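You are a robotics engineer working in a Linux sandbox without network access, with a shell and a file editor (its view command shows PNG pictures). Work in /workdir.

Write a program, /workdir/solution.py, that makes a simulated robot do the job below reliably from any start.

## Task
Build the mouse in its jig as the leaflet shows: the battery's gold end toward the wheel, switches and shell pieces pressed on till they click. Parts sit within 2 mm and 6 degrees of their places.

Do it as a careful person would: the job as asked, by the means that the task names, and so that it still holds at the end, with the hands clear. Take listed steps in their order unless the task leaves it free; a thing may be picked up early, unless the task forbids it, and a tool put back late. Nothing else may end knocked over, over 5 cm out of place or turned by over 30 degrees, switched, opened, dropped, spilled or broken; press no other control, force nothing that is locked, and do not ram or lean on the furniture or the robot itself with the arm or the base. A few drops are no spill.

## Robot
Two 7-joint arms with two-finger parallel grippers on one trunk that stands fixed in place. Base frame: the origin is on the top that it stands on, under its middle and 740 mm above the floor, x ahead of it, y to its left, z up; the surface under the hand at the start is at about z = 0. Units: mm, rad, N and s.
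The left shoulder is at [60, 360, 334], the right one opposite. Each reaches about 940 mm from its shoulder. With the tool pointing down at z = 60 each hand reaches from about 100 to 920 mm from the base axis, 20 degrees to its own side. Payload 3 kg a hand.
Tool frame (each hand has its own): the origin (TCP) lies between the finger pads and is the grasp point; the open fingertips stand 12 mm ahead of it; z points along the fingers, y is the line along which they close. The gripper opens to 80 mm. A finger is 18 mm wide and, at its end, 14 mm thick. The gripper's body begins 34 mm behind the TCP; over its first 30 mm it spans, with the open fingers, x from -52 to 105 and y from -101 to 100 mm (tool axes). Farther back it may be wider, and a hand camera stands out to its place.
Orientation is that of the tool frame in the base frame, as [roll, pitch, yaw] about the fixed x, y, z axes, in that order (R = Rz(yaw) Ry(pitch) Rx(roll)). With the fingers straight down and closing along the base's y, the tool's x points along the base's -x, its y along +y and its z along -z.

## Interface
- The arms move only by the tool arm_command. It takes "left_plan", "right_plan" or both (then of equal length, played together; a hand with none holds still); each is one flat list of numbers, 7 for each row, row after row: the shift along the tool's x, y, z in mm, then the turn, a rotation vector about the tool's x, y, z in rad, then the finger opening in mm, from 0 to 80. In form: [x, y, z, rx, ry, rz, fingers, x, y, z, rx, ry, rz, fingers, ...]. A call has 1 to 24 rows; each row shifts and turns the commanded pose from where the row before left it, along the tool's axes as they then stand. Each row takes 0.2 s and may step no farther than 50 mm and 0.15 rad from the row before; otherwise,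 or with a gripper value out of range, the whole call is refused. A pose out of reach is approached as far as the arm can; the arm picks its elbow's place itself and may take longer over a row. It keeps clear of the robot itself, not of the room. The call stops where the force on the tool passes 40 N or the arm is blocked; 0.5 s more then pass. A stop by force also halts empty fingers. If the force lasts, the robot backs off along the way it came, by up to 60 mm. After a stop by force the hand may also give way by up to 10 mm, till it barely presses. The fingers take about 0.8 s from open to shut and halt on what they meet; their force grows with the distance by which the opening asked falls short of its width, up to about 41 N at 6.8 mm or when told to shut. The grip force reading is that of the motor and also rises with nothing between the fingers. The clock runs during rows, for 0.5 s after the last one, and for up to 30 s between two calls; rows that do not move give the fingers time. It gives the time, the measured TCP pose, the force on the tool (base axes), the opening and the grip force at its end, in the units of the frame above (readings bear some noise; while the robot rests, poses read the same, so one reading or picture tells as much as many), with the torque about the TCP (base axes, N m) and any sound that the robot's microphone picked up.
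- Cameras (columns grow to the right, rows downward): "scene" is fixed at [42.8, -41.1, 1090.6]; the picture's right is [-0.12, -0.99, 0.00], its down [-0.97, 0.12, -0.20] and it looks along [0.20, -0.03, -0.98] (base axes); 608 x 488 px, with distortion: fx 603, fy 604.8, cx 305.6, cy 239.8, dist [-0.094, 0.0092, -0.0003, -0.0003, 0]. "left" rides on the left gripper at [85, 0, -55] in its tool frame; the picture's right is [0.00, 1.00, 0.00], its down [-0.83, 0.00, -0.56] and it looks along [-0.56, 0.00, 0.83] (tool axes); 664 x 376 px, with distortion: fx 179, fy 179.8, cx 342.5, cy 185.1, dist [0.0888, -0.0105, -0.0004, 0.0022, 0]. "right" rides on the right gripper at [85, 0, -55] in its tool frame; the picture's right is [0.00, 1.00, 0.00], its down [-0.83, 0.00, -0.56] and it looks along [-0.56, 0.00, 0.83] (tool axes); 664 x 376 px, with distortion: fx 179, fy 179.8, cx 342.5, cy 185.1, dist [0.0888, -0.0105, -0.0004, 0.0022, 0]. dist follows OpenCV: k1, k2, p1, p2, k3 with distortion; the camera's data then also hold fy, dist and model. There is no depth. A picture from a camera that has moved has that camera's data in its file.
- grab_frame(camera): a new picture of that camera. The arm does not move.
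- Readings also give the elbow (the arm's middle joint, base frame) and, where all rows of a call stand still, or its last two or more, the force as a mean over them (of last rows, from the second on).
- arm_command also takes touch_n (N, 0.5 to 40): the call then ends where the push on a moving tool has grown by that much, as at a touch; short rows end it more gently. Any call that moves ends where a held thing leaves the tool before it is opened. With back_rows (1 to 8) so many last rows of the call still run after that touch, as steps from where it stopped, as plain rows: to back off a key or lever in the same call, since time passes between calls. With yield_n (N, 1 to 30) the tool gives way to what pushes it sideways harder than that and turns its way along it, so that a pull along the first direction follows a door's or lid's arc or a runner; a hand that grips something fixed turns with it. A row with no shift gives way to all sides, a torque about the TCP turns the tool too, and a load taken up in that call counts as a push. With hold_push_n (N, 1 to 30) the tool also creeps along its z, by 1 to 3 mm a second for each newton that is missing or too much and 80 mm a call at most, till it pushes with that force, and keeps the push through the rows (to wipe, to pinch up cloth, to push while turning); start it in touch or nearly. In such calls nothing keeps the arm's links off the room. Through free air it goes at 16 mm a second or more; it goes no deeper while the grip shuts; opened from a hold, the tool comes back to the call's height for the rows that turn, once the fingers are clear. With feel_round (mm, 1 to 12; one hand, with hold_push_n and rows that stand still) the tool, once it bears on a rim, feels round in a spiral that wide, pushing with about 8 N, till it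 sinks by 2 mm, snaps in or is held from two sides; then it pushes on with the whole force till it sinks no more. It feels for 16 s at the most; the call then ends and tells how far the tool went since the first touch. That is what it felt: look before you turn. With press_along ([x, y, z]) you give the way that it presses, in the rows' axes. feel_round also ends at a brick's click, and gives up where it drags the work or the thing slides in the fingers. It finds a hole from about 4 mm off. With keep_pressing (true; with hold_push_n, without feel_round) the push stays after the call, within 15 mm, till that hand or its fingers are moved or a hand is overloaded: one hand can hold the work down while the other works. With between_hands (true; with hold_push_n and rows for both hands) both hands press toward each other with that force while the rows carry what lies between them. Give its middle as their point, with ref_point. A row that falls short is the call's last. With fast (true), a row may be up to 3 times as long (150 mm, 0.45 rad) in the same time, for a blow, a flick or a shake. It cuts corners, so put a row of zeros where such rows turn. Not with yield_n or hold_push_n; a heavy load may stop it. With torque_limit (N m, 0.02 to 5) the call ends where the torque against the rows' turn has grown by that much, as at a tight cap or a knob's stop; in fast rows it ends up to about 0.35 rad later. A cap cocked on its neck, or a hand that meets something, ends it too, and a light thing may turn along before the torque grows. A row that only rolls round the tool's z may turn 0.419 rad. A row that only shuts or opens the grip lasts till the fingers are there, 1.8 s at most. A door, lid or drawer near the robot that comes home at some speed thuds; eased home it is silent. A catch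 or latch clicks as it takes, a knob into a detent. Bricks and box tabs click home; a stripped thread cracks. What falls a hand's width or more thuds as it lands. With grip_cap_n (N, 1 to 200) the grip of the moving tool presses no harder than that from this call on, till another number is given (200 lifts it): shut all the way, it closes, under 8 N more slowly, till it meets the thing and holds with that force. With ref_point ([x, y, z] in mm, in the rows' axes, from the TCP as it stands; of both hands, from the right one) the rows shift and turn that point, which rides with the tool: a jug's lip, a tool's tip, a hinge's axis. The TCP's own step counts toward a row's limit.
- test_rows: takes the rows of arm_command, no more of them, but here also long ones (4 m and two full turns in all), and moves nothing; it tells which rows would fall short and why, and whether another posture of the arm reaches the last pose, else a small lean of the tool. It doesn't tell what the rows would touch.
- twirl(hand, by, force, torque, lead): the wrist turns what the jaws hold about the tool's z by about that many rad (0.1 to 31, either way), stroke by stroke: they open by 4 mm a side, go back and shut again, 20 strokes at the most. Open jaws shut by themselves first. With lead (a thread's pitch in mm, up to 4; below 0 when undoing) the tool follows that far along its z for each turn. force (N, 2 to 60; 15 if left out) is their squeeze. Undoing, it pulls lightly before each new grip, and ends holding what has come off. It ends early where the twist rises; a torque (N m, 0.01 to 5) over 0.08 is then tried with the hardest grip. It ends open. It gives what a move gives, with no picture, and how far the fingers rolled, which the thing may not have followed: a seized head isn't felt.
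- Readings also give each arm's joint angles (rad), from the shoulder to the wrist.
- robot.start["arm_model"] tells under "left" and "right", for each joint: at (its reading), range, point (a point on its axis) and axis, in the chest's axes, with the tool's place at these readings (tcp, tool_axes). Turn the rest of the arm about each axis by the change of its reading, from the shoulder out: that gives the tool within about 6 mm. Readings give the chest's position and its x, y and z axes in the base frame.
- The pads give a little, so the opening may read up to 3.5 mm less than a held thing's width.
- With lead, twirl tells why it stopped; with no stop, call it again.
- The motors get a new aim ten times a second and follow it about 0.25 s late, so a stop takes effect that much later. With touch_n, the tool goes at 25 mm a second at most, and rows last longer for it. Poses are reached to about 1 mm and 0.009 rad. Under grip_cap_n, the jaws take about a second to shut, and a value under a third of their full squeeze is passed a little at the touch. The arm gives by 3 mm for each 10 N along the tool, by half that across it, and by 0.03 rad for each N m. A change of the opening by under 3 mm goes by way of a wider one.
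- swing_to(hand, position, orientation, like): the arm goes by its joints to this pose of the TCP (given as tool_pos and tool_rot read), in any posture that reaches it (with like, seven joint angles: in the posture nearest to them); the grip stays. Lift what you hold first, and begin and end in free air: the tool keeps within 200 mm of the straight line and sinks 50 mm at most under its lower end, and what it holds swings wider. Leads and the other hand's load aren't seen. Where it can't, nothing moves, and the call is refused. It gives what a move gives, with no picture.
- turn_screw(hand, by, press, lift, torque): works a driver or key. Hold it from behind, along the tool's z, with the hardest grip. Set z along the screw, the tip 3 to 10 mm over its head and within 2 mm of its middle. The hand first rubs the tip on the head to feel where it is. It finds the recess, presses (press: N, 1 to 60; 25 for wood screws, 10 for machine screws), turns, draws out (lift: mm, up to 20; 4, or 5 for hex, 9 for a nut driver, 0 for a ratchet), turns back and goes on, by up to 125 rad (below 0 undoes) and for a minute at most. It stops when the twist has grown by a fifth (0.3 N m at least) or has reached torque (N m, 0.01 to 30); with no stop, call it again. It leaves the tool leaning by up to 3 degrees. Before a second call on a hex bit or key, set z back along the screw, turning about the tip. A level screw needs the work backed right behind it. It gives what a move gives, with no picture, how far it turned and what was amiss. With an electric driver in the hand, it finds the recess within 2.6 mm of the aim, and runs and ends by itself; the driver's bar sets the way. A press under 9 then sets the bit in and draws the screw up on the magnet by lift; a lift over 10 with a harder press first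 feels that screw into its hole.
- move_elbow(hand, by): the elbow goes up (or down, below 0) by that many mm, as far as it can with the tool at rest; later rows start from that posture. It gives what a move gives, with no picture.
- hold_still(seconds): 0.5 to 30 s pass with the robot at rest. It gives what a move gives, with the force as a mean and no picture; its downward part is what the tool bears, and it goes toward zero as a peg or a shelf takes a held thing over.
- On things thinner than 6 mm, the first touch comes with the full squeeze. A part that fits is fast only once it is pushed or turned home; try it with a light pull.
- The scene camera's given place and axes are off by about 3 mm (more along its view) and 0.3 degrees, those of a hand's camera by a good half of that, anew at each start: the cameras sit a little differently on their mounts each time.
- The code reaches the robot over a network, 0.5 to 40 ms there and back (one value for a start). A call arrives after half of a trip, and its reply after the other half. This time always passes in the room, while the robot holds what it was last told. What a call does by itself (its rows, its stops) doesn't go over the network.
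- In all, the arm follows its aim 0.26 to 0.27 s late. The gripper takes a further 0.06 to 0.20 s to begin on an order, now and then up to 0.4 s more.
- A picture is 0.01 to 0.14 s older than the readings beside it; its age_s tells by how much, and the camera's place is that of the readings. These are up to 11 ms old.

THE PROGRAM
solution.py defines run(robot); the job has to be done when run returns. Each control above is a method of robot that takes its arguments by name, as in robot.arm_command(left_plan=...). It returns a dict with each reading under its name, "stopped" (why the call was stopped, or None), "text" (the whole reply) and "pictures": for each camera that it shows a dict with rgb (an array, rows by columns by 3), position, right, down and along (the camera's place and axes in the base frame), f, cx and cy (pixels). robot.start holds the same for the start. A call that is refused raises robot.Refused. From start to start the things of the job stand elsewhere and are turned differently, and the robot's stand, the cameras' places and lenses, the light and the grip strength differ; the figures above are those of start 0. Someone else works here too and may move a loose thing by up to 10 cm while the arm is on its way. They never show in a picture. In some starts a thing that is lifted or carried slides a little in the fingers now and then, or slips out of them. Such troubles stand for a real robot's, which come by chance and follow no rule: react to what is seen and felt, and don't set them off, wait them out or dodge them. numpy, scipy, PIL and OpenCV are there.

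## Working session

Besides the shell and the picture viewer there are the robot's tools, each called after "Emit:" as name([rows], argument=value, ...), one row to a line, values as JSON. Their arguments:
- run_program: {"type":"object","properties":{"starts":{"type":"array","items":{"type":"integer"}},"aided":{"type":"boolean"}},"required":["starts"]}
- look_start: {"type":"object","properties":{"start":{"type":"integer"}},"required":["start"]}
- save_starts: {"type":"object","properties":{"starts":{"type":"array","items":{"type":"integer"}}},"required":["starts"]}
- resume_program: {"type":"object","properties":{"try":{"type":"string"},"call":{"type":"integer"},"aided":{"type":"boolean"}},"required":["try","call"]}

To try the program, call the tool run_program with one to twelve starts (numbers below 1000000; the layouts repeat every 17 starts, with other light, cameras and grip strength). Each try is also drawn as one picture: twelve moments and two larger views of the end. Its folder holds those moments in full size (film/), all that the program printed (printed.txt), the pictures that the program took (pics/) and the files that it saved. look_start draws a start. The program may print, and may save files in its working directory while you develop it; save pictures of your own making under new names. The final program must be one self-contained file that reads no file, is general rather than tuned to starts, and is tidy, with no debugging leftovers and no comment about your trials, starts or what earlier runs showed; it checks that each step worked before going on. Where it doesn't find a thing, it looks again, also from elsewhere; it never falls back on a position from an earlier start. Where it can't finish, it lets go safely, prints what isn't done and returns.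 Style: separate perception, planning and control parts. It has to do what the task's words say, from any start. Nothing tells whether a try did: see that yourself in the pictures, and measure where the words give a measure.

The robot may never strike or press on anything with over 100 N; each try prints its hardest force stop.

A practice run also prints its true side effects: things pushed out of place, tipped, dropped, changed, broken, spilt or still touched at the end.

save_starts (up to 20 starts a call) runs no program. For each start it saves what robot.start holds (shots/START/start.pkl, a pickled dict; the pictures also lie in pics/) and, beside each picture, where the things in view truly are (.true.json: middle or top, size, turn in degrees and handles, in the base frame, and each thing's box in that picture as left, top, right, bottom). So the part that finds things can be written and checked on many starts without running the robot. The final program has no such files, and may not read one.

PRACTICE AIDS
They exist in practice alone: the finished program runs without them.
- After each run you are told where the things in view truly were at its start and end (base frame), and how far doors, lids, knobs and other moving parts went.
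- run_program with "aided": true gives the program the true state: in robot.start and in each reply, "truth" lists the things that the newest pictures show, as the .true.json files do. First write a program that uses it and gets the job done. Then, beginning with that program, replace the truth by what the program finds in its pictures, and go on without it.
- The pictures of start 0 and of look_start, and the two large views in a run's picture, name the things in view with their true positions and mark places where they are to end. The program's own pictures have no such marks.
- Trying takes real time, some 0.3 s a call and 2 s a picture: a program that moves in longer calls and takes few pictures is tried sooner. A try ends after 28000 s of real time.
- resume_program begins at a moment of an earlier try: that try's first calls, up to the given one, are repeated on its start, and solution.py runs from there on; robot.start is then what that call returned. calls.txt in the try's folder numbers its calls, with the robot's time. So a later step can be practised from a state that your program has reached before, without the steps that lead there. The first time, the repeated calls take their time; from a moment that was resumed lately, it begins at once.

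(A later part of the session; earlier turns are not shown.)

```bash
cd /workdir && cat src/26_survey.py src/42_grasp.py
```

```text
SHADE = 0.25
TABLE_EDGE = -55.0


def find_jig(picture):
    """The rough pose of the dark oval base on the brown board, or None."""
    grid = flat_grid((400, 0, -BOARD_LOW[2]), 450, 700, 0.5)
    rgb, seen = picture.sample(grid)
    tone = tones(cv2.GaussianBlur(rgb, (0, 0), 1)) - picture.cast
    dark, brown = (resemblance(tone, colour) * seen for colour in (DARK, BROWN))
    best = 0, None, None
    for heading in np.arange(0, np.pi, np.pi / 36):
        radius = np.linalg.norm(flat_grid(0, 90, 90, 0.5) @ turn(Z * heading) / (29, 57, 1), axis=2)
        inside, ring = np.float32(radius < 1), np.float32(np.abs(radius - 1.3) < 0.2)
        score = cv2.filter2D(dark, -1, inside / inside.sum()) * cv2.filter2D(brown, -1, ring / ring.sum()) ** 2
        if score.max() > best[0]:
            best = score.max(), grid.reshape(-1, 3)[score.argmax()], heading
    score, middle, heading = best
    if score < 0.55:
        return None
    jigs = [pose(turn(Z * (heading + flip + more)), middle) for flip in (0, np.pi) for more in np.arange(-20, 21) / 100]
    points, votes = grid[::2, ::2] - Z, ((brown - 0.3) * seen)[::2, ::2]
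    return max(jigs, key=lambda jig: votes[box_distance(apply(inverse(jig), points), BOARD_LOW, BOARD_HIGH) < 0].sum())


def running_median(image, seen, length=25, step=6):
    """The median of what is seen over a long stretch of each row."""
    coarse, hidden = image[:, step // 2::step], ~seen[:, step // 2::step, None]
    coarse = np.where(hidden, np.float32(hidden.cumsum(1) % 2 * 18 - 9), coarse)
    return np.repeat(ndimage.median_filter(coarse, (1, length, 1), mode="mirror"), step, 1)


def oddness(tone, ground, seen):
    """How much the tones stand out from the ground's; soft shadows and the ground's own edges count for little."""
    lowest, highest = cv2.erode(ground, disc(2)), cv2.dilate(ground, disc(2))
    change = tone - np.clip(tone, lowest, highest)
    change *= seen[..., None] & (np.abs(change) < 5)
    light, tint = change[..., 0], np.linalg.norm(change[..., 1:], axis=-1)
    sharp = np.sqrt(cv2.GaussianBlur(np.square(light - cv2.GaussianBlur(light, (0, 0), 2.5)), (0, 0), 1.2))
    even = cv2.dilate((highest - lowest)[..., 0], disc(2)) < 0.3
    return np.maximum(np.hypot(light - np.clip(light, -SHADE, 0), 2.5 * tint), np.minimum(3.5 * sharp, 0.25) * even)


def disc(radius):
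    return cv2.getStructuringElement(cv2.MORPH_ELLIPSE, (2 * radius + 1,) * 2)


def crosses_boxes(start, ends, boxes):
    """Whether the straight ways from one point to many pass through any of the boxes."""
    shares = (boxes - start) / (ends - start + 1e-9)[..., None, None, :]
    return (np.maximum(shares.min(-2).max(-1), 0) < np.minimum(shares.max(-2).min(-1), 1)).any(-1)


def usual_weight(kind):
    """How much such a part usually stands out, summed over its area."""
    return 1.2 * kind.shape.radius ** 1.7


def has_colours(picture, place, kind):
    view = View(picture, place, 13)
    area = np.max([view.resemblance(colour) for colour in kind.colours], 0).sum() / view.scale ** 2
    return area > 0.35 * usual_weight(kind)


def merit(find):
    return find.evidence * (1 - 0.4 / find.quality) if find else 0


@dataclass(eq=False)
class Spot:
    """A patch that stands out from the ground: its points on the map, their tones, and how much each stands out."""
    camera: np.ndarray
    points: np.ndarray
    tones: np.ndarray
    weights: np.ndarray

    @property
    def weight(self):
        return self.weights.sum()

    def distance(self, point):
        return min(np.linalg.norm(self.points - point, axis=1).min(), np.linalg.norm(self.points.mean(0) - point))

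    def share_of(self, kind):
        return self.weights * np.maximum(np.max([resemblance(self.tones, c) for c in kind.colours], 0),
                                         0.6 * (kind is WEIGHT))

    def promise(self, kind):
        """From 0 to 1: whether enough of the patch, and not far too much, has the colours of such a part."""
        usual = usual_weight(kind)
        return min(self.share_of(kind).sum() / usual, 1) * min(6 * usual / self.weight, 1) ** 0.3

    def place(self, kind, level):
        """Where on the ground such a part would lie."""
        weights = self.share_of(kind) + 1e-6
        some = self.points[::1 + len(self.points) // 200]
        near = np.linalg.norm(some[:, None] - self.points, axis=2) < 1.5 * kind.shape.radius
        middle = np.average(self.points, 0, weights * near[(near @ weights).argmax()])
        middle += (self.camera - middle) * (level + 0.4 * kind.shape.radius - middle[2]) / (self.camera[2] - middle[2])
        return np.r_[middle[:2], level]


class GroundMap:
    """A picture laid flat at the board's height, a millimetre to the pixel, with what stands out in it."""

    def __init__(self, picture, bench):
        self.bench, self.camera = bench, picture.pose[:3, 3]
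        half = 6 * int(0.24 * self.camera[2])
        self.frame = bench.jig @ pose(None, (apply(inverse(bench.jig), self.camera) - half) * (1, 1, 0))
        self.grid = apply(self.frame, np.dstack([*np.meshgrid(*[np.arange(2 * half)] * 2), np.zeros((2 * half,) * 2)]))
        rgb, seen = picture.sample(self.grid)
        coarse = self.grid[3::6, 3::6]
        rays = coarse[:, :, None] + (self.camera - coarse)[:, :, None] * np.linspace(-0.06, 0.9, 13)[:, None]
        hidden = (bench.room.distance(rays) < 5).any(2) | (coarse[..., 0] < TABLE_EDGE)
        for opening, at in picture.hands.values():
            boxes = hand_boxes(opening)[:-CAMERA_BOXES] + np.array([(-2,), (2,)])
            hidden |= crosses_boxes(apply(inverse(at), self.camera), apply(inverse(at), coarse), boxes)
        seen &= cv2.resize(np.float32(hidden), seen.shape) < 0.3
        self.tone = tones(cv2.GaussianBlur(rgb, (0, 0), 0.7)) - picture.cast
        bare = seen & ~self.covered(bench.things(), 0)
        grounds = running_median(self.tone, bare), running_median(self.tone.swapaxes(0, 1), bare.T).swapaxes(0, 1)
        self.oddness = np.minimum(*(oddness(self.tone, ground, seen) for ground in grounds))
        self.seen = seen & (unit(self.camera - self.grid)[..., 2] > 0.57)

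    def pixels(self, points):
        stretch = (self.camera[2] - self.frame[2, 3]) / (self.camera[2] - points[..., 2:])
        flat = apply(inverse(self.frame), self.camera + (points - self.camera) * stretch)
        return tuple(np.clip(np.round(flat[..., 1::-1]), 0, len(self.grid) - 1).astype(int).T)

    def covered(self, things, margin):
        mask = np.zeros(self.grid.shape[:2], np.uint8)
        for shape, at in things:
            mask[self.pixels(apply(at, shape.skin))] = 1
        return cv2.dilate(mask, disc(1 + margin)) > 0

    def shows(self, points, margin=10):
        return cv2.erode(np.uint8(self.seen), disc(margin))[self.pixels(points)] > 0

    def spots(self):
        """The patches that none of the known things explains."""
        oddness = self.oddness * (self.seen & ~self.covered(self.bench.things(), 3))
        mask = cv2.morphologyEx(np.uint8(oddness > 0.16), cv2.MORPH_OPEN, np.ones((2, 2)))
        labels, found = ndimage.label(cv2.dilate(mask, disc(2)))[0] * mask, []
        for pixels in ndimage.value_indices(labels, ignore_value=0).values():
            points = self.grid[pixels]
            middle = apply(inverse(self.bench.jig), points.mean(0))
            at_corner = (np.abs(middle - (BOARD_LOW, BOARD_HIGH)).min(0) < 20).all()
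            weights = np.minimum(oddness[pixels] - 0.12, 0.6) / (1 + 9 * at_corner)
            found.append(Spot(self.camera, points, self.tone[pixels], weights))
        return [spot for spot in found if spot.weight > 7]

    def spot_at(self, place):
        """The strongest spot close to a place, or None."""
        middle = self.grid[self.pixels(place)]
        near = [spot for spot in self.spots() if spot.distance(middle) < 25]
        return max(near, key=lambda spot: spot.weight, default=None)

    def accounts_for(self, find, spot):
        """Whether the part, lying as found, would make the spot or a fair share of it."""
        made = spot.weights @ self.covered([(find.kind.shape, find.pose)], 2)[self.pixels(spot.points)]
        return made > 0.3 * min(spot.weight, usual_weight(find.kind))

    def identify(self, spot, pictures, kinds, sought, any_way):
        """The part that best explains a spot seen from several sides, or None. The sought kind may be fainter."""
        finds = []
        for kind in (kind for kind in kinds if spot.promise(kind) > (0.1 if any_way else 0.04)):
            reach = 8 + 0.5 * kind.shape.radius
            around = spot.place(kind, self.frame[2, 3]) + lattice(reach, reach, reach, 0)
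            for level in np.unique(self.bench.level(around).round(1))[:1 if any_way else 2]:
                finds.append(find_lying(kind, pictures, spot.place(kind, level), reach, self.bench.scenery(), any_way))
        finds = [find for find in finds
                 if find.quality > 0.4 and self.accounts_for(find, spot) and self.bench.is_possible(find)]
        finds = [find for find in finds if find.quality > 0.7 or merit(find) > (3 if find.kind is sought else 10)]
        return max(finds, key=lambda find: merit(find) * (1.3 if find.kind is sought else 1), default=None)


class Hunt:
    """The state of one search over the table: what has been seen and which places have been examined."""

    def __init__(self, bench, start, half_width, reach):
        self.bench, self.start = bench, start
        points = apply(bench.jig, flat_grid((0, -50, 0), half_width, 280, 0.05).reshape(-1, 3))
        points[:, 2] = bench.level(points)
        points = points[np.linalg.norm(points - start, axis=1) < reach]
        self.unseen = points[(points[:, 0] > -10) & (bench.room.distance(points + 5 * Z) > 5)]
        self.maps, self.examined = [], []

    def add(self, ground, target):
        self.maps.append(ground)
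        self.unseen = self.unseen[~ground.shows(self.unseen)]
        self.give_up(target)

    def give_up(self, target):
        self.unseen = self.unseen[np.linalg.norm(self.unseen - target, axis=1) > 50]

    def next_target(self):
        """Where a picture would show most of what is unseen, preferably near the start; None when all is seen."""
        if len(self.unseen) < 5:
            return None
        gain = cKDTree(self.unseen).query_ball_point(self.unseen, 110, return_length=True)
        return self.unseen[(gain / (80 + np.linalg.norm(self.unseen - self.start, axis=1))).argmax()]

    def best_lead(self, kinds):
        """How promising (0 to 2) the best spot not yet examined is for these kinds, and its place."""
        leads = [(min(spot.weight / 60, 1) + max(map(spot.promise, kinds)), spot)
                 for ground in self.maps for spot in ground.spots()
                 if all(spot.distance(ground.grid[ground.pixels(place)]) > 10 for place in self.examined)]
        if not leads:
            return 0, None
        value, spot = max(leads, key=lambda lead: lead[0] + 1e-5 * lead[1].weight)
        kind = max(KINDS, key=lambda kind: spot.promise(kind) * kind.shape.radius)
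        return value, spot.place(kind, self.bench.level(spot.points.mean(0))) + 0.4 * kind.shape.radius * Z
@dataclass
class Grasps:
    """Tool poses in a part's frame, with the part's width between the pads and a cost for each."""
    poses: np.ndarray
    widths: np.ndarray
    costs: np.ndarray

    def __getitem__(self, chosen):
        return Grasps(self.poses[chosen], self.widths[chosen], self.costs[chosen])


@functools.cache
def grasps_of(kind):
    found = []
    for point, span, cost, swing in map(astuple, kind.holds):
        axes = tool_axes(np.cross(span, np.cross(span, Z)), span)
        local = apply(inverse(pose(axes, point)), kind.shape.skin)
        reach = np.linalg.norm(span) / 2 + 1.5
        off_axis = np.hypot(local[:, 0], local[:, 2])
        core = local[(off_axis < max(2 + reach / 6, off_axis.min() + 1)) & (np.abs(local[:, 1]) < reach), 1]
        width, middle = np.ptp(core), (core.min() + core.max()) / 2
        local[:, 1] -= middle
        angles = np.arange(-11, 13) * np.pi / 12
        for angle, depth, aside in itertools.product(angles[np.abs(angles) <= swing], (0, 4, 8, 9.6), (0, -5.5, 5.5)):
            offset = pose(turn(Y * angle)) @ pose(None, (-aside, 0, -depth))
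            x, y, z = apply(inverse(offset), local).T
            beyond = np.abs(y) - width / 2
            if ((np.abs(x) < 9.7) & (z < TIP + 1.4) & (beyond > 0.9) & (beyond < 19)).any() or z.min() < -30:
                continue
            on_pad = (np.abs(x) < 8.5) & (z < TIP) & (z > -5) & (np.abs(beyond) < 0.8)
            patches = [np.c_[x, z][on_pad & (side * y > 0)] for side in (-1, 1)]
            if min(map(len, patches)) == 0:
                continue
            spread = max(np.sqrt(patch.var(0).sum()) for patch in patches)
            bite = min(TIP - patch[:, 1].min() for patch in patches)
            price = cost + 1.5 / (1 + spread) + 1.5 * np.exp(-bite / 2.5) + 0.04 * abs(aside)
            found += [(pose(axes, point + axes[:, 1] * middle) @ offset @ flip, width, price) for flip in spins(Z, 2)]
    return Grasps(*map(np.array, zip(*found)))


def makeshift_grasps(find, tools):
    """Centres the fingers on whatever lies between them at these poses, and keeps the poses that would hold it."""
    shape, found = find.kind.shape, []
    points = np.float32(apply(find.pose, thinned(shape.skin, max(1, shape.radius / 18)))).T
    for batch in np.array_split(tools, 1 + len(tools) // 200):
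        back = np.float32(np.linalg.inv(batch))
        x, y, z = (back[:, :3, :3] @ points + back[:, :3, 3:]).transpose(1, 0, 2)

        def span(values, chosen):
            return np.where(chosen, values, 999).min(1), np.where(chosen, values, -999).max(1)

        swept = np.minimum(9 - np.abs(x), TIP - z)
        inset = np.where(z > -6, swept, -9)
        (low, high), inner, outer = span(y, inset > 0), span(y, inset > 2), span(y, swept > -1.5)
        width, sides = high - low, [(inset > 0) & (np.abs(y - side[:, None]) < 0.7) for side in (low, high)]
        apart = [np.maximum(np.maximum(a[0] - b[1], b[0] - a[1]), 0)
                 for a, b in ([span(v, side) for side in sides] for v in (x, z))]
        skew, wedge = np.hypot(*apart) / np.maximum(width + 4, 1), (np.ptp(outer, axis=0) - width) / 3
        bite = np.minimum(*(span(inset, np.abs(y - side[:, None]) < 0.3)[1] for side in (low, high)))
        costs = 3 * skew + 3 * wedge + 3 * np.exp(-np.maximum(bite, 0) / 2.5)
        batch = batch.copy()
        batch[:, :3, 3] += batch[:, :3, 1] * (low + high)[:, None] / 2
        fine = (inner[1] - inner[0] > 1.6) & (width < 68) & (skew < 0.5) & (wedge < 0.5) & (bite > 2.3)
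        found.append((batch[fine], width[fine], costs[fine]))
    return Grasps(*map(np.concatenate, zip(*found)))


def thinned(points, spacing):
    return points[np.unique(np.round(points / spacing), axis=0, return_index=True)[1]]


def gaps_to_boxes(x, y, z, boxes):
    """For each row of points, the least distance to any of the boxes, down to -1 inside them."""
    least = np.inf
    for middle, half in zip(np.float32(boxes.mean(1)), np.float32(np.ptp(boxes, axis=1) / 2 - 1)):
        squares = sum(np.square(np.maximum(np.abs(v - m) - h, 0)) for v, m, h in zip((x, y, z), middle, half))
        least = np.minimum(least, squares.min(1, initial=1e6))
    return np.sqrt(least) - 1


def gaps_to_points(tools, openings, points, fingers):
    """For each tool pose, how far its fingers, or else its body, stay from the points."""
    gaps, points = [np.zeros(0)], np.float32(points).T
    for first in range(0, len(tools), 32):
        batch = np.float32(np.linalg.inv(tools[first:first + 32]))
        x, y, z = (batch[:, :3, :3] @ points + batch[:, :3, 3:]).transpose(1, 0, 2)
        if fingers:
            y = np.abs(y) - np.float32(openings[first:first + 32, None] / 2)
        gaps.append(gaps_to_boxes(x, y, z, FINGER_BOXES if fingers else BODY_BOXES))
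    return np.concatenate(gaps)


def gaps_between_hands(relative, opening, other_opening):
    """For each pose of the other tool in this tool's frame, the gap between the hands' fingers and between the rest."""
    theirs = relative[:, :3, :3].transpose(0, 2, 1)
    mine = np.broadcast_to(np.eye(3), theirs.shape)
    axes = np.concatenate([mine, theirs, unit(np.cross(mine[:, :, None], theirs[:, None]).reshape(-1, 9, 3) + 1e-6)], 1)
    local = axes @ relative[:, :3, :3]
    a, b = hand_boxes(opening), hand_boxes(other_opening)
    middles = (np.float32(axes @ a.mean(1).T)[..., None],
               np.float32(local @ b.mean(1).T + axes @ relative[:, :3, 3:])[:, :, None])
    halves = (np.float32(np.abs(axes) @ np.ptp(a, axis=1).T)[..., None],
              np.float32(np.abs(local) @ np.ptp(b, axis=1).T)[:, :, None])
    gaps = (np.abs(middles[0] - middles[1]) - halves[0] / 2 - halves[1] / 2).max(1)
    count = 2 * len(FINGER_BOXES)
    return gaps[:, :count, :count].min((1, 2)), np.minimum(gaps[:, count:].min((1, 2)), gaps[:, :, count:].min((1, 2)))


def skins_of(things):
    return cKDTree(np.concatenate([apply(at, shape.skin) for shape, at in things]))


def crowding(finger_gaps, body_gaps):
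    """The cost of passing near things; infinite where there is no room."""
    cost = 2 * np.exp(-np.maximum(finger_gaps, 0) / 0.8) + 2 * np.exp(-np.maximum(body_gaps, 0) / 4)
    return np.where((finger_gaps > 0.4) & (body_gaps > 2), cost, np.inf)


def beside(grasp, width, others):
    """Grasps for the second hand, with the cost of coming near the first, which holds the part already."""
    costs = others.costs.copy()
    for taken in np.unique(others.widths):
        alike = others.widths == taken
        fingers, rest = gaps_between_hands(inverse(grasp) @ others.poses[alike], width + RELEASE, taken + 1.5 * RELEASE)
        costs[alike] += crowding(fingers - 0.4, rest) + 3 * ramp(rest, 12, 4) + ramp(fingers, 2.5, 1)
    return replace(others, costs=costs)


class Bench:
    """What is known to stand on the table."""

    def __init__(self, room):
        self.room = room
        self.jig = self.base = None
        self.loose = []
        self.fitted = {}
        self.phantoms = []

    def set_jig(self, jig):
        self.jig = self.base = jig
        self.room.leaflet_foot = jig @ LEAFLET_FOOT

    def goal(self, step):
        """The pose of a part at its place. What stands on the circuit board follows that board."""
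        frame = self.base
        if step.place[2] > DECK + PLATE - 0.1 and STEPS[1] in self.fitted:
            board = self.fitted[STEPS[1]].pose
            frame = pose(tool_axes(Z, board[:3, 1]), (*board[:2, 3], frame[2, 3]))
        return frame @ pose(None, step.place)

    def entry(self, step, height):
        """The pose of a part on its way in, this far above its place."""
        return shifted(self.goal(step) @ turned_about(np.eye(4), step.cant, step.foot), height * Z)

    def things(self, without=()):
        parts = [(find.kind.shape, find.pose) for find in [*self.loose, *self.fitted.values()] if find not in without]
        return [(BASE.shape, self.base), (HOLDERS, self.jig)] + parts

    def scenery(self, without=()):
        return self.things(without) + [(BOARD_RIM, self.jig)]

    def mouse(self):
        """The base with the parts in it, as one rigid thing."""
        members = [(BASE.shape, self.base)] + [(find.kind.shape, find.pose) for find in self.fitted.values()]
        solids = [(apply(inverse(self.base) @ at, shape.vertices), shape.triangles, shape.colours)
                  for shape, at in members]
        return Kind("mouse", BASE.clarity, Shape(solids), [])

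    def move_base(self, base):
        for find in self.fitted.values():
            find.pose = base @ inverse(self.base) @ find.pose
        self.base = base

    def move_board(self, motion):
        for find in self.loose:
            if self.level(find.centre) > self.jig[2, 3] - 1:
                find.pose, find.sure = motion @ find.pose, False
        self.jig = motion @ self.jig
        self.move_base(motion @ self.base)

    def known(self, kind):
        return [find for find in self.loose if find.kind is kind]

    def unfitted(self):
        return [step for step in STEPS if step not in self.fitted]

    def missing(self):
        """The kinds of which fewer have been found than are still needed."""
        return [kind for kind in KINDS if sum(step.kind is kind for step in self.unfitted()) > len(self.known(kind))]

    def hiding(self, targets, directions, without=()):
        """For each direction, the share of the targets that known things hide from there."""
        rays = targets[:, None, None] + directions[:, None] * np.arange(4, 70, 2)[:, None]
        skins = skins_of(self.things(without))
        return ((skins.query(rays, distance_upper_bound=1.3)[0] < 1.3) | (self.ground_gap(rays) < 0)).any(2).mean(0)

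    def is_possible(self, find):
        """Whether a part could be there: not inside another one, nor where the fingers have found nothing."""
        skins = skins_of(self.things([find]))
        touching = skins.query(apply(find.pose, find.kind.shape.skin), distance_upper_bound=1)[0] < 0.8
        return touching.mean() < 0.3 and not any(
            other.kind is find.kind and np.linalg.norm(other.centre - find.centre) < 5 for other in self.phantoms)

    def level(self, points):
        """The height of the board or the table under the points."""
        local = apply(inverse(self.jig), points)[..., :2]
        return self.jig[2, 3] + np.where(box_distance(local, BOARD_LOW[:2], BOARD_HIGH[:2]) < 0, 0, BOARD_LOW[2])

    def free_spot(self):
        """A place on the board, handy for both arms and far from everything, the more so from what is tall."""
        spots = apply(self.jig, lattice(10, 220, 70, 0) + (0, 70, 0))
        taken = thinned(np.concatenate([apply(at, shape.skin) for shape, at in self.things()]), 4) - spots[:, None]
        room = (np.hypot(taken[..., 0], taken[..., 1]) - 3 * np.maximum(taken[..., 2] - 15, 0)).min(1)
        return spots[(np.minimum(room, 55) - 0.1 * np.linalg.norm(spots - (340, 0, 0), axis=1)).argmax()]

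    def ground_gap(self, points):
        if points.size > 1e5 and len(points) > 1:
            return np.concatenate([self.ground_gap(half) for half in np.array_split(points, 2)])
        local = apply(inverse(self.jig), points)
        return np.minimum.reduce([box_distance(local, BOARD_LOW, BOARD_HIGH), local[..., 2] - BOARD_LOW[2],
                                  self.room.distance(points)])

    def way_is_clear(self, *tools):
        """Whether the hand's body passes the room and the ground on straight ways through poses of one attitude."""
        tools = np.concatenate([np.linspace(a, b, 2 + int(separation(a, b)[0] / 12)) for a, b in zip(tools, tools[1:])])
        near = (self.room.distance(apply_each(tools, HAND_BALLS[:, :3])) - HAND_BALLS[:, 3]).min(1) < 35
        return bool(self.ground_gap(apply(tools[0], BODY_SKIN)).min() > 1.5
                    and all(self.room.distance(apply(tool, BODY_SKIN)).min() > 3 for tool in tools[near]))

    def finger_height(self, tools, openings):
        marks = FINGER_MARKS + np.sign(FINGER_MARKS) * Y * np.reshape(openings, (-1, 1, 1)) / 2
        return self.ground_gap(apply_each(tools, marks)).min(1)

    def crowding(self, tools, openings, without=(), slack=0.0):
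        """The cost of a hand at each of these poses, which lie near one another. Fingers may brush the ground."""
        openings = np.broadcast_to(openings, len(tools))
        gaps = np.full((2, len(tools)), -1.0)
        alive = np.flatnonzero(tools[:, 2, 2] < -0.3)
        gaps[0, alive] = self.finger_height(tools[alive], openings[alive]) + 1.0
        alive = alive[gaps[0, alive] > -slack]
        gaps[1, alive] = self.ground_gap(apply_each(tools[alive], BODY_MARKS)).min(1)
        alive = alive[gaps[1, alive] > 0]
        if len(alive):
            points = np.concatenate([apply(at, shape.skin) for shape, at in self.scenery(without)])
            points = points[(np.abs(points - tools[alive[0], :3, 3]) < 200).all(1)]
            distances = cKDTree(tools[alive, :3, 3]).query(points)[0]
            near = points[distances < openings.max() / 2 + 36]
            gaps[0, alive] = np.minimum(gaps[0, alive], gaps_to_points(tools[alive], openings[alive], near, True))
            alive = alive[gaps[0, alive] > -slack]
            far = thinned(points[distances < 160], 4)
            gaps[1, alive] = np.minimum(gaps[1, alive], gaps_to_points(tools[alive], None, far, False) - 2)
        return crowding(gaps[0] + slack, gaps[1])
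```

```bash
cd /workdir && cat src/44_plan.py src/60_arm.py
```

```text
CARRY_HEIGHT = 110.0
RELEASE = 4.0
SQUEEZE = 1.5
STAND_OFF = 80.0
PASSING_COST = 2.0
DEAD_END = 12.0
STROKE = 45.0


@dataclass(eq=False)
class Approach:
    """How an arm comes to a tool pose: it swings to the start of `path`, then goes straight along it."""
    arm: object
    postures: np.ndarray
    path: list
    cost: float
    width: float = 0.0
    opening: float = 0.0
    grasp: np.ndarray = None
    lift: np.ndarray = None
    makeshift: bool = False
    number: int = 0

    @property
    def retreat(self):
        return unit(self.path[-2][:3, 3] - self.path[-1][:3, 3])


def backed(tool, distance):
    return shifted(tool, -distance * tool[:3, 2])


def raised(tool, height=CARRY_HEIGHT):
    return shifted(tool, Z * max(height - tool[2, 3], 0))


def retreats(tools):
    """Directions in which hands may leave these poses: straight back, then more toward the work board."""
    return -tools[:, :3, 2], unit(X - tools[:, :3, 2])


def way_to_grasp(tool, retreat):
    """Comes down from the middle of the table, where there is most room."""
    near = shifted(tool, 35 * retreat)
    return [shifted(raised(near), X * np.clip(300 - tool[0, 3], -20, 70)), near, tool]


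def levelled(tools):
    """The tool poses, each tipped by a few degrees about the fingertips so that these come evenly near the ground."""
    across, along = (np.arctan2(tools[:, 2, i], -tools[:, 2, 2]) for i in (1, 0))
    twists = np.outer(np.clip(across, -0.15, 0.15), X) - np.outer(along * (np.abs(along) < 0.14), Y)
    return tools @ np.array([turned_about(np.eye(4), twist, 0.8 * TIP * Z) for twist in twists]).reshape(-1, 4, 4)


def squared(kind, held, width):
    """A part's pose in the tool frame once the pads have turned it flat against themselves."""
    spans = np.array([(held @ twin)[:3, :3] @ hold.span for twin in kind.symmetries for hold in kind.holds])
    span = unit(spans[np.linalg.norm(np.abs(spans) - width * Y, axis=1).argmin()])
    return turned_about(held, np.cross(span * np.sign(span[1]), Y), 0.8 * TIP * Z) if abs(span[1]) > 0.98 else held


def way_to_seat(tool):
    return [raised(tool), shifted(tool, 30 * Z), tool]


def flat_presses(skin, foot, axes):
    """Tool poses in which the ends of the shut fingers lie on a part, each with a cost."""
    for spin, shift in itertools.product(spins(Z, 4), lattice(1.3, 15, 15, 0)):
        tool = pose(axes @ spin[:3, :3] @ DOWN, foot + shift)
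        local = apply(inverse(tool), skin)
        under, near = (np.flatnonzero((np.abs(local[:, :2]) < size).all(1)) for size in ((7.5, 12.5), (10, 15)))
        if len(under):
            depth = local[under, 2].min()
            first = skin[under[local[under, 2] < depth + 0.4]]
            on_slope = local[near, 2].min() < depth - 0.3
            cost = 0.3 * np.linalg.norm((first.mean(0) - foot)[:2]) + 0.03 * np.linalg.norm(shift) + 1.5 * on_slope
            yield tool @ pose(None, Z * (depth - TIP)), cost


def corner_presses(skin, foot):
    """Tool poses in which one corner of the shut fingers stands on a part, each with a cost."""
    spot = skin[(skin[:, 2] - 20 * np.maximum(np.linalg.norm((skin - foot)[:, :2], axis=1), 1)).argmax()]
    for spin, side in itertools.product(spins(Z, 12), (-1, 1)):
        rotation = spin[:3, :3] @ turn((0.35, 0.35 * side, 0)) @ DOWN
        corners = FINGER_MARKS @ rotation.T
        yield pose(rotation, spot - corners[corners[:, 2].argmin()]), 3.5


def leaning(tools):
    return 2.5 * (1 + tools[..., 2, 2])


def cheapest(options):
    best = min(options, key=lambda option: option.cost, default=None)
    return best if best and np.isfinite(best.cost) else None


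def least(costs, count):
    order = np.argsort(costs)[:count]
    return order[np.isfinite(costs[order])]


def camera_tools(target, distance, directions, prices):
    """Tool poses whose camera sees the target from the given directions, and their costs."""
    cameras = np.array([pose(tool_axes(-d, np.cross(d, Z)), target + distance * d) for d in directions])
    aims = np.array([pose(turn(X * up) @ turn(Y * aside))
                     for up, aside in ((-0.3, 0), (-0.3, 0.55), (-0.3, -0.55), (0.05, 0), (-0.5, 0))])
    tools = cameras[:, None, None] @ np.array(spins(Z, 12))[:, None] @ aims @ inverse(CAMERA_MOUNT)
    return tools.reshape(-1, 4, 4), (np.repeat(prices, 12)[:, None] + (0, 0.1, 0.1, 0.15, 0.3)).ravel()


class Hole:
    """Where a seat may lie round its expected place, given where the part has failed to go in."""

    def __init__(self, axes, doubt):
        self.places = lattice(0.1, *doubt, 0) @ axes.T
        self.belief = (1 + np.square(self.places).sum(1) / 0.5) ** -2.5
        self.overlap = np.exp(-np.square(self.places[:, None] - self.places).sum(-1) / 0.2)

    def likeliest(self):
        return self.places[(self.overlap @ self.belief).argmax()]

    def missed(self, place):
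        self.belief *= 1 - 0.9 * np.exp(-np.square(self.places - place)[:, :2].sum(1) / 0.15)


class Rake:
    """The ways in which the lower finger of a wide-open hand can push a part toward more room."""

    SPREAD = 70.0

    def __init__(self, find, bench):
        self.centre, self.skin = find.centre, apply(find.pose, thinned(find.kind.shape.skin, 2))
        ways = np.array(spins(Z, 72))[:, :3, 0]
        swept = self.skin + ways[:, None, None] * np.arange(0, STROKE + 1, 3)[:, None, None]
        gaps = np.minimum(skins_of(bench.things([find])).query(swept)[0] - 3, bench.ground_gap(swept)).min(2)
        ends = self.centre + np.r_[ways, [0 * X]] * STROKE
        room = np.minimum(bench.room.distance(ends + 80 * Z), 130)
        room += np.minimum(skins_of(bench.scenery([find])).query(ends)[0], 30)
        gains = np.where((gaps > gaps[:, :1] - 1).all(1), room[:-1] - room[-1], 0)
        self.ways, self.prices = ways[gains > 8], 30 / gains[gains > 8]

    def tips(self, tools):
        sides = -np.sign(tools[:, 2, 1:2]) * tools[:, :3, 1]
        return tools[:, :3, 3] + TIP * tools[:, :3, 2] + (self.SPREAD / 2 + 10) * sides

    def way_of(self, tools):
        return ((self.centre - self.tips(tools)) @ self.ways.T).argmax(1)

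    def options_at(self, tools):
        """Shifts the tool poses so that the finger stands close behind the part; it should meet it low and squarely."""
        way, tips, heights = self.way_of(tools), self.tips(tools), self.skin[:, 2]
        ways, across = self.ways[way], np.cross(self.ways[way], Z)
        behind = ((self.centre - self.skin) @ self.ways.T).max(0)[way, None] + 13
        starts = self.centre - behind * ways + across * np.clip(((tips - self.centre) * across).sum(1), -6, 6)[:, None]
        starts[:, 2] = np.maximum(tips[:, 2], heights.min() + np.abs(tools[:, 2, :2]) @ (9, 7) + 1.2)
        along = np.einsum("ni,nij->nj", ways, tools[:, :3, :2])
        faces = np.einsum("nij,nj->ni", tools[:, :3, :2], np.trunc(along / np.abs(along).max(1)[:, None]))
        costs = 4 * (starts[:, 2] + 8 * faces[:, 2] - heights.min()) / np.ptp(heights)
        costs += 5 * np.square(unit(faces * (1, 1, 0)) - ways).sum(1)
        options = Grasps(shifted(tools, starts - tips), np.full(len(tools), self.SPREAD), costs + self.prices[way])
        return options[costs < 2.8]


class Planner:
    """Chooses grasps, passes between the hands, and places to look from."""

    def __init__(self, bench, arms):
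        self.bench, self.arms = bench, arms
        self.random = np.random.default_rng(1)
        self.seat_grasps = functools.cache(self.seat_grasps)

    @staticmethod
    def approaches(arm, paths, costs, others=None):
        if not len(paths):
            return []
        postures, strains = arm.reach.postures([path[::-1] for path in paths], others, arm.joints)
        return [Approach(arm, track[::-1], path, cost + strain)
                for track, path, cost, strain in zip(postures, paths, costs, strains)]

    def hand_clearance(self, tools):
        """How far the hand stays from the room and from a safe height over all loose parts."""
        balls = apply_each(tools, HAND_BALLS[:, :3])
        return (np.minimum(self.bench.room.distance(balls), balls[..., 2] - LOOSE_TOP) - HAND_BALLS[:, 3]).min(1)

    def seat_grasps(self, step):
        """For each arm, the grasps with which it can set the part in its place."""
        grasps, twins = grasps_of(step.kind), np.array(step.kind.symmetries)
        tools = (self.bench.entry(step, step.drop) @ twins[:, None] @ grasps.poses).reshape(-1, 4, 4)
        number = np.tile(np.arange(len(grasps.costs)), len(twins))
        alike = self.bench.known(step.kind)
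        costs = self.bench.crowding(tools, grasps.widths[number] + RELEASE, alike)
        free = np.isfinite(costs)
        costs[free] += self.bench.crowding(tools[free], grasps.widths[number[free]] - SQUEEZE, alike, -step.margin)
        costs += grasps.costs[number] + leaning(tools)
        chosen, result = least(costs, 160 if step.kind in STEMMED else 90), {}
        for arm in self.arms:
            best = np.full(len(grasps.costs), np.inf)
            options = self.approaches(arm, [way_to_seat(tool) for tool in tools[chosen]], costs[chosen])
            np.minimum.at(best, number[chosen], [option.cost for option in options])
            result[arm] = Grasps(grasps.poses, grasps.widths, best)
        return result

    def pick_options(self, grasps, without):
        """Of the grasps on a loose part (tool poses here), those with room: their numbers, openings and costs."""
        narrow = self.bench.crowding(grasps.poses, grasps.widths + RELEASE, without) + 0.4
        free = np.flatnonzero(np.isfinite(narrow))
        grasps, narrow = grasps[free], narrow[free]
        wide = self.bench.crowding(grasps.poses, grasps.widths + 2 * RELEASE, without)
        costs = np.minimum(wide, narrow) + grasps.costs + 0.6 * leaning(grasps.poses)
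        return free, grasps.widths + RELEASE * (1 + (wide < narrow)), costs

    def picks(self, arm, find, grasps, openings, costs):
        """The best of the options that the arm can come to, as a list of one or none."""
        costs = costs + arm.reach.awkwardness(grasps.poses)
        number, costs = np.tile(np.arange(len(costs)), 2), np.r_[costs, costs + 2]
        ways = np.concatenate(retreats(grasps.poses))
        tools, order, best = grasps.poses[number], least(costs, 1400), []
        skin = apply(find.pose, find.kind.shape.skin)
        for chosen in np.split(order, range(40, len(order), 40)):
            if best and best[0].cost < costs[chosen[0]] + 0.8:
                break
            for distance in (5, 11, 20, 32):
                hands = shifted(tools[chosen], distance * ways[chosen]), openings[number[chosen]]
                chosen = chosen[np.isfinite(self.bench.crowding(*hands, [find]))
                                & (gaps_to_points(*hands, skin, True) > 0)]
            found = self.approaches(arm, list(map(way_to_grasp, tools[chosen], ways[chosen])), costs[chosen])
            for approach, i in sorted(zip(found, number[chosen]), key=lambda pair: pair[0].cost):
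                if approach.cost < (best[0].cost if best else np.inf) and self.bench.way_is_clear(*approach.path[::-1]):
                    lift = shifted(tools[i], 18 * Z)
                    if not self.bench.way_is_clear(tools[i], lift, approach.path[0]):
                        lift = approach.path[1]
                    best = [replace(approach, number=i, width=grasps.widths[i], opening=openings[i], lift=lift)]
        return best

    def pick(self, find, step):
        """The best way to pick a part up so that it can be seated, at once or by the other hand."""
        grasps, twins, seats = grasps_of(find.kind), np.array(find.kind.symmetries), self.seat_grasps(step)
        tools = (find.pose @ twins[:, None] @ grasps.poses).reshape(-1, 4, 4)
        downward = np.flatnonzero(tools[:, 2, 2] < -0.5)
        number = downward % len(grasps.costs)
        options = Grasps(levelled(tools[downward]), grasps.widths[number], grasps.costs[number])
        free, openings, costs = self.pick_options(options, [find])
        options, number = options[free], number[free]
        found = [pick for arm in self.arms
                 for pick in self.picks(arm, find, options, openings, costs + seats[arm].costs[number])]
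        if not found or cheapest(found).cost > 5:
            for arm in self.arms:
                onward = np.full(len(grasps.costs), DEAD_END)
                order = least(costs + arm.reach.awkwardness(options.poses), len(costs))
                for i in list(dict.fromkeys(number[order]))[:260]:
                    onward[i] = self.takings(arm, grasps.poses[i], grasps.widths[i], step).costs.min(initial=DEAD_END)
                found += self.picks(arm, find, options, openings, costs + PASSING_COST + onward[number])
        return cheapest(found)

    def leaning_tools(self, place, count):
        """Tool poses at one place that point more or less down."""
        tools = np.tile(pose(None, place), (count, 1, 1))
        angles = self.random.uniform((-np.pi, -0.8, -0.45), (np.pi, 0.8, 0.45), (count, 3))
        tools[:, :3, :3] = Rotation.from_euler("ZYX", angles).as_matrix() @ DOWN
        return tools

    def fittest(self, options, slack):
        """The tool poses that have most room and cost least, no two of one attitude."""
        tools = options.poses
        costs = options.costs + self.bench.crowding(tools, options.widths + RELEASE, slack=slack)
        costs += np.min([arm.reach.awkwardness(tools) for arm in self.arms], 0) + self.random.uniform(0, 2, len(tools))
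        tools = tools[least(costs, 3000)]
        tools = tools[np.sort(np.unique(np.round(tools[:, :3, :3] / 0.12), axis=0, return_index=True)[1])]
        clear = (tool for tool in tools if self.bench.room.distance(apply(tool, BODY_SKIN)).min() > 4 - 2 * slack)
        return np.array(list(itertools.islice(clear, 300)))

    def varied(self, tools):
        """The tool poses, each turned about the fingertips and shifted a little."""
        moves = np.tile(np.eye(4), (len(tools), 1, 1))
        moves[:, :3, :3] = turn(self.random.normal(0, 0.07, (len(tools), 3)))
        return tools @ shifted(moves, self.random.normal(TIP * (Z - moves[:, :3, 2]), 1.2))

    def bred(self, options_at, tools):
        """Varies the fittest of the options at these tool poses over some generations, asking for ever more room."""
        options = options_at(tools)
        for slack in (5, 2.5, 1.2, 0.5):
            parents = self.fittest(options, slack)
            if len(parents):
                options = options_at(np.r_[parents, self.varied(self.random.choice(parents, 3000))])
        return options

    def makeshift_pick(self, find):
        """Any way to get hold of a part that lies awkwardly, good enough to carry it to a free spot."""
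        skin = apply(find.pose, find.kind.shape.skin)
        tools = self.leaning_tools((*find.centre[:2], skin[:, 2].max() + 8), 12000)
        tools = tools[self.bench.ground_gap(apply_each(tools, BODY_MARKS)).min(1) > -0.5 * find.kind.shape.radius]
< truncated lines 293-332 >
...oses, relays.widths)]
        return relays

    def seating(self, arm, step):
        """How the arm brings a part that it holds to where it may be let go."""
        tools = self.bench.entry(step, step.drop) @ np.array(step.kind.symmetries) @ inverse(arm.held.pose)
        costs = self.bench.crowding(tools, arm.width, slack=1.2 - step.margin) + leaning(tools)
        costs += self.bench.crowding(tools, arm.width + RELEASE + 1, slack=1.2)
        chosen = least(costs, 12)
        return cheapest(self.approaches(arm, [way_to_seat(tool) for tool in tools[chosen]], costs[chosen]))

    def pressing(self, step):
        """How to bring a shut hand's tips onto a part, right over its foot: flat, or else with one corner."""
        goal, part = self.bench.goal(step), self.bench.fitted.get(step)
        skin, foot = apply(goal, step.kind.shape.skin), apply(goal, step.foot)
        tools, costs = map(np.array, zip(*flat_presses(skin, foot, goal[:3, :3]), *corner_presses(skin, foot)))
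        costs += self.bench.crowding(tools, 0, [part], slack=0.3 if part else 0.7)
        chosen = least(costs, 20)
        ways, found = [way_to_seat(tool) for tool in tools[chosen]], []
        for arm in self.arms:
            found += self.approaches(arm, ways, costs[chosen] + 0.001 * np.linalg.norm(foot - arm.pose[:3, 3]))
        return cheapest(found)

    def laying(self, arm, step=None):
        """How to lay a held part on a free spot: as it hangs, as suits the step, or else tipped so that it topples."""
        kind, spot, found = arm.held.kind, self.bench.free_spot(), []
        ups = [(arm.pose @ arm.held.pose)[2, :3], -arm.held.pose[2, :3]]
        rests = kind.rests + kind.shape.rests[:4] + [Z] * (kind not in STEMMED)
        if step:
            ups = list(unit(ups[1] + 0.7 * unit(np.cross(ups[1], self.random.normal(size=(3, 3)))))) + ups[1:]
        for up in rests + ups if step else ups:
            parts = np.array([lying(kind, up, heading, spot) for heading in np.arange(24) * np.pi / 12])
            twins = (parts[:, None] @ np.array(kind.symmetries)).reshape(-1, 4, 4)
            tools = pose(None, Z) @ twins @ inverse(arm.held.pose)
            drops = np.maximum(-self.bench.finger_height(tools, arm.width + RELEASE), 0)
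            tools[:, 2, 3] += drops
            costs = self.bench.crowding(tools, arm.width + RELEASE, slack=0.7) + 0.5 * leaning(tools) + drops
            chosen = least(costs, 30)
            lay = cheapest(self.approaches(arm, [way_to_seat(tool) for tool in tools[chosen]], costs[chosen]))
            if lay and step:
                at_rest = not any(up is other for other in ups)
                pick = at_rest and self.pick(Find(kind, shifted(lay.path[-1], -Z) @ arm.held.pose), step)
                lay.cost += (pick.cost if pick else DEAD_END) + self.random.uniform(0, 1)
            found += [lay] if lay else []
        return cheapest(found) if step else next(iter(found), None)

    def rendezvous(self, holder, guest_tool):
        """Approaches that bring the holder's hand, and the other hand to a pose in its tool frame, together."""
        own = np.tile(np.eye(4), (4000, 1, 1))
        own[:, :3, :3] = Rotation.random(len(own), self.random).as_matrix()
        places = self.random.uniform((70, 20, 75), (130, 140, 160), (len(own), 3))
        places[::2, 0] *= -1
        own[:, :3, 3] = apply(self.bench.jig, places)
        tools, costs = {holder: own, holder.other: own @ guest_tool}, 0.006 * places[:, 2]
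        for arm, tool in tools.items():
            room = np.minimum(self.hand_clearance(tool), self.hand_clearance(tool @ pose(None, -STAND_OFF * Z)))
            easy = unit((0.25, -np.sign(arm.kin.shoulder[1]), -1))
            costs += np.where(room > 15, 1 - tool[:, :3, 2] @ easy, np.inf)
        chosen = least(costs, 40)
        pairs = zip(*(self.approaches(arm, [[backed(t, STAND_OFF), backed(t, 40), t] for t in tool[chosen]],
                                      costs[chosen] / 4)
                      for arm, tool in tools.items()))
        for hold, visit in sorted(pairs, key=lambda pair: pair[0].cost + pair[1].cost):
            if hold.cost + visit.cost < 4 and all(
                    a.arm.reach.clearance(a.postures, b.arm.kin.balls(b.postures[-1])[0], hand=False).min() > 0
                    for a, b in ((hold, visit), (visit, hold))):
                return hold, visit
        return None

    def meeting(self, giver, step):
        """Where the hands meet to pass a part on: the giver's approach and the taker's, or None."""
        hold = giver, inverse(giver.held.pose), giver.width, step
        takings = self.takings(*hold)
        if step.kind in SHELLS and np.isinf(takings.costs).all():
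            takings = self.relays(*hold)
        for i in least(takings.costs, 6):
            pair = self.rendezvous(giver, giver.held.pose @ takings.poses[i])
            if pair:
                take = pair[1]
                take.width, take.grasp = takings.widths[i], takings.poses[i]
                take.opening = take.width + 1.5 * RELEASE
                return pair
        return None

    def inspection(self, holder, cameras):
        """How to show a held part to the other hand from a side that the given cameras (tool frame) do not see it from.

        Gives the holder's approach and the viewer's, or None.
        """
        held, shape = holder.held, holder.held.kind.shape
        marks = apply(held.pose, thinned(shape.skin, shape.radius / 3))
        rays = marks[:, None, None] + ASPECTS[:, None] * np.geomspace(2, 100, 14)[:, None]
        hidden = np.any([box_distance(rays, *box) < 0 for box in hand_boxes(holder.width + 1)], axis=(0, 3)).mean(0)
        breadth = np.abs(ASPECTS @ held.pose[:3, :3] @ shape.normals.T) @ shape.areas
        repeated = sum(ramp(np.abs(ASPECTS @ unit(camera - held.centre)), 0.4, 1) for camera in cameras)
        prices = 3 * hidden + 3 * repeated - 2 * breadth / breadth.max()
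        tools, costs = camera_tools(held.centre, 78 + shape.radius, ASPECTS, prices)
        chosen = least(costs + np.square(tools[:, 2, 2] + 0.2), 600)
        gaps = gaps_between_hands(tools[chosen], holder.width, holder.other.width)
        for i in chosen[np.minimum(*gaps) > 18][:40:5]:
            pair = self.rendezvous(holder, tools[i])
            if pair:
                return pair
        return None

    def viewpoint(self, target, distance, price):
        """How to bring a camera to look at the target; `price` gives a cost for each direction from the target."""
        directions = ASPECTS[ASPECTS[:, 2] > 0.25]
        shells = [camera_tools(target, distance + more, directions, price(directions) + more / 70)
                  for more in (0, 35, 80)]
        tools, costs = map(np.concatenate, zip(*shells))
        costs = np.where(self.hand_clearance(tools) > 14, costs + 0.2 * leaning(tools), np.inf)
        gaps = self.bench.room.distance(apply_each(tools, HAND_BALLS[:, :3])) - HAND_BALLS[:, 3]
        costs += np.exp(-gaps.min(1) / 25)
        found = []
        for arm in self.arms:
            own = costs + 0.1 * np.linalg.norm(turn_vector(tools[:, :3, :3] @ arm.pose[:3, :3].T), axis=1)
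            own += 0.001 * np.linalg.norm(target - arm.pose[:3, 3])
            chosen = least(own, 2500)
            for batch in (chosen[:16], chosen[16:200:4], chosen[200:900:10], chosen[900::20]):
                if len(batch) and not (found and cheapest(found).cost < own[batch[0]] + 0.5):
                    options = self.approaches(arm, [[tool] for tool in tools[batch]], own[batch])
                    found += [option for option in options if np.isfinite(option.cost)]
        return cheapest(found)
# =============================================================================
# CONTROL: moving the arms
# =============================================================================

GRIP = 25.0
PUSH = 12.0
GENTLE = 7.0
EMPTY = 0.3


class Setback(Exception):
    """A step did not work; it may be tried again."""


class Defeat(Exception):
    """There is no use in trying again."""


def needed(plan, complaint):
    if plan is None:
        raise Setback(complaint)
    return plan


class Ear:
    """Counts how often a part has snapped home, and how often one has popped off again."""

    def __init__(self):
        self.snaps = self.pops = 0

    def hear(self, sounds):
        self.snaps += sounds.count("snap")
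        self.pops += sounds.count("pop")


class Arm:
    """One arm with its gripper and camera."""

    def __init__(self, robot, side, readings, room, ear):
        self.robot, self.side, self.readings, self.ear = robot, side, readings, ear
        self.kin = Kinematics(readings["arm_model"][side], np.array(readings["chest position"]))
        self.reach = Reach(self.kin, room)
        self.other = None
        self.aim = self.pose
        self.opening = min(80.0, self.width)
        self.camera = HandCamera()
        self.held = self.lost_at = None
        self.bumps = 0

    def read(self, name):
        return np.array(self.readings[f"{self.side}_{name}"], float)

    @property
    def pose(self):
        return pose(Rotation.from_euler("xyz", self.read("tool_rot")).as_matrix(), self.read("tool_pos"))

    @property
    def joints(self):
        return self.read("joint angles")

    @property
    def width(self):
        return float(self.read("grip_width"))

    @property
    def force(self):
        return self.read("contact_force")

    @property
    def balls(self):
        return self.kin.balls(self.joints)[0]

    def call(self, control, **arguments):
        reply = getattr(self.robot, control)(**arguments)
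        self.readings.update(reply)
        self.ear.hear(str(reply.get("heard")))
        stopped = reply["stopped"] or ""
        self.bumps += any(word in stopped for word in ("passed its limit", "blocked"))
        if self.bumps > 4:
            self.bumps = 0
            raise Defeat(f"the {self.side} arm keeps meeting things")
        for arm in (self, self.other):
            if arm.held and (arm.width < EMPTY or arm is self and "left the tool" in stopped):
                arm.held, arm.lost_at, self.aim = None, arm.pose[:3, 3], self.pose
                raise Setback("it slipped out of the fingers")
        return reply

    def rows(self, targets, step):
        rows, at = [], self.aim
        for target in targets:
            shift = target[:3, 3] - at[:3, 3]
            twist = turn_vector(at[:3, :3].T @ target[:3, :3])
            count = int(max(np.linalg.norm(shift) / step, np.linalg.norm(twist) / 0.14)) + 1
            for i in range(count):
                axes = at[:3, :3] @ turn(twist * i / count)
                rows.append([*(axes.T @ shift / count), *(twist / count), self.opening])
            at = target
        return rows

    def move(self, *targets, step=45.0, rest=0, **options):
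        """Goes straight through the targets and returns why it stopped early, or None."""
        rows = self.rows(targets, step) + [[0] * 6 + [self.opening]] * rest
        self.aim = targets[-1].copy() if targets else self.aim
        for first in range(0, len(rows), 24):
            plan = [float(v) for row in rows[first:first + 24] for v in row]
            reply = self.call("arm_command", **{f"{self.side}_plan": plan}, **options)
            stopped = reply["stopped"] or ("out of reach" if "out of reach" in reply["text"] else None)
            if stopped or "hold_push_n" in options or "yield_n" in options:
                self.aim = self.pose
            if stopped:
                return stopped
        return None

    def travel(self, *targets, **options):
        stopped = self.move(*targets, **options)
        if stopped:
            self.reach.refused.append(self.joints)
            raise Setback(f"the {self.side} arm stopped on its way: {stopped}")

    def set_fingers(self, opening, force=None):
        self.opening = float(np.clip(opening, 0, 80))
        self.move(rest=2, **({"grip_cap_n": force} if force else {}))

    def release(self):
        """Stops pushing, opens a little, and opens further if the fingers have come to straddle something."""
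        self.held = None
        if self.pose[2, 3] > self.aim[2, 3] + 0.4:
            self.move(shifted(self.aim, Z * (self.pose[2, 3] - self.aim[2, 3])))
        self.set_fingers(self.width + RELEASE + 1)
        if self.width > self.opening + 1:
            self.set_fingers(self.width + RELEASE)

    def swing_straight(self, joints, target):
        """Goes by the joints to a posture; where that is refused, the tool traces the same way."""
        try:
            reply = self.call("swing_to", hand=self.side, position=target[:3, 3].tolist(), like=joints.tolist(),
                              orientation=Rotation.from_matrix(target[:3, :3]).as_euler("xyz").tolist())
        except self.robot.Refused:
            between = np.linspace(self.joints, joints, 3 + int(np.abs(joints - self.joints).max() / 0.12))[1:-1]
            self.reach.refused.append(joints)
            self.travel(*self.kin.forward(between)[0], target, rest=1)
            self.reach.refused.pop()
            return
        self.aim = self.pose if reply["stopped"] else target.copy()
        if reply["stopped"]:
            self.reach.refused.append(joints)
            raise Setback(f"the {self.side} arm stopped in a swing: {reply['stopped']}")

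    def swing(self, joints, target):
        """Goes by the joints to a posture, round whatever is in the way."""
        way = self.reach.way(self.joints, joints, self.other.balls)
        if way is None:
            self.reach.refused.append(joints)
            raise Setback(f"the {self.side} arm finds no free way")
        for via in way[:-1]:
            self.swing_straight(via, self.kin.forward(via)[0][0])
        self.swing_straight(joints, target)

    def park(self):
        """Waits beside the work board, out of the other arm's way."""
        target = pose(DOWN, self.kin.shoulder * (1, 1, 0) + (320, np.sign(self.kin.shoulder[1]) * 110, 470))
        if separation(self.pose, target)[0] > 20:
            self.swing(self.reach.postures([[target]])[0][0, 0], target)

    def follow(self, approach, stages=None):
        self.swing(approach.postures[0], approach.path[0])
        if approach.path[1:stages]:
            self.travel(*approach.path[1:stages], rest=1)

    def glide(self, target):
        """Goes a short way by the joints, which ends more exactly than a straight move."""
        self.swing_straight(self.kin.solve(target, [self.joints], 8, relax=False)[0][0], target)

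    def shot(self):
        data = self.robot.grab_frame(camera=self.side)["pictures"][self.side]
        hands = {arm.side: (arm.width, arm.pose) for arm in (self, self.other)}
        return {**data, "side": self.side, "tool": self.pose, "hands": hands}

    def picture(self):
        return self.camera.picture(self.shot())
```

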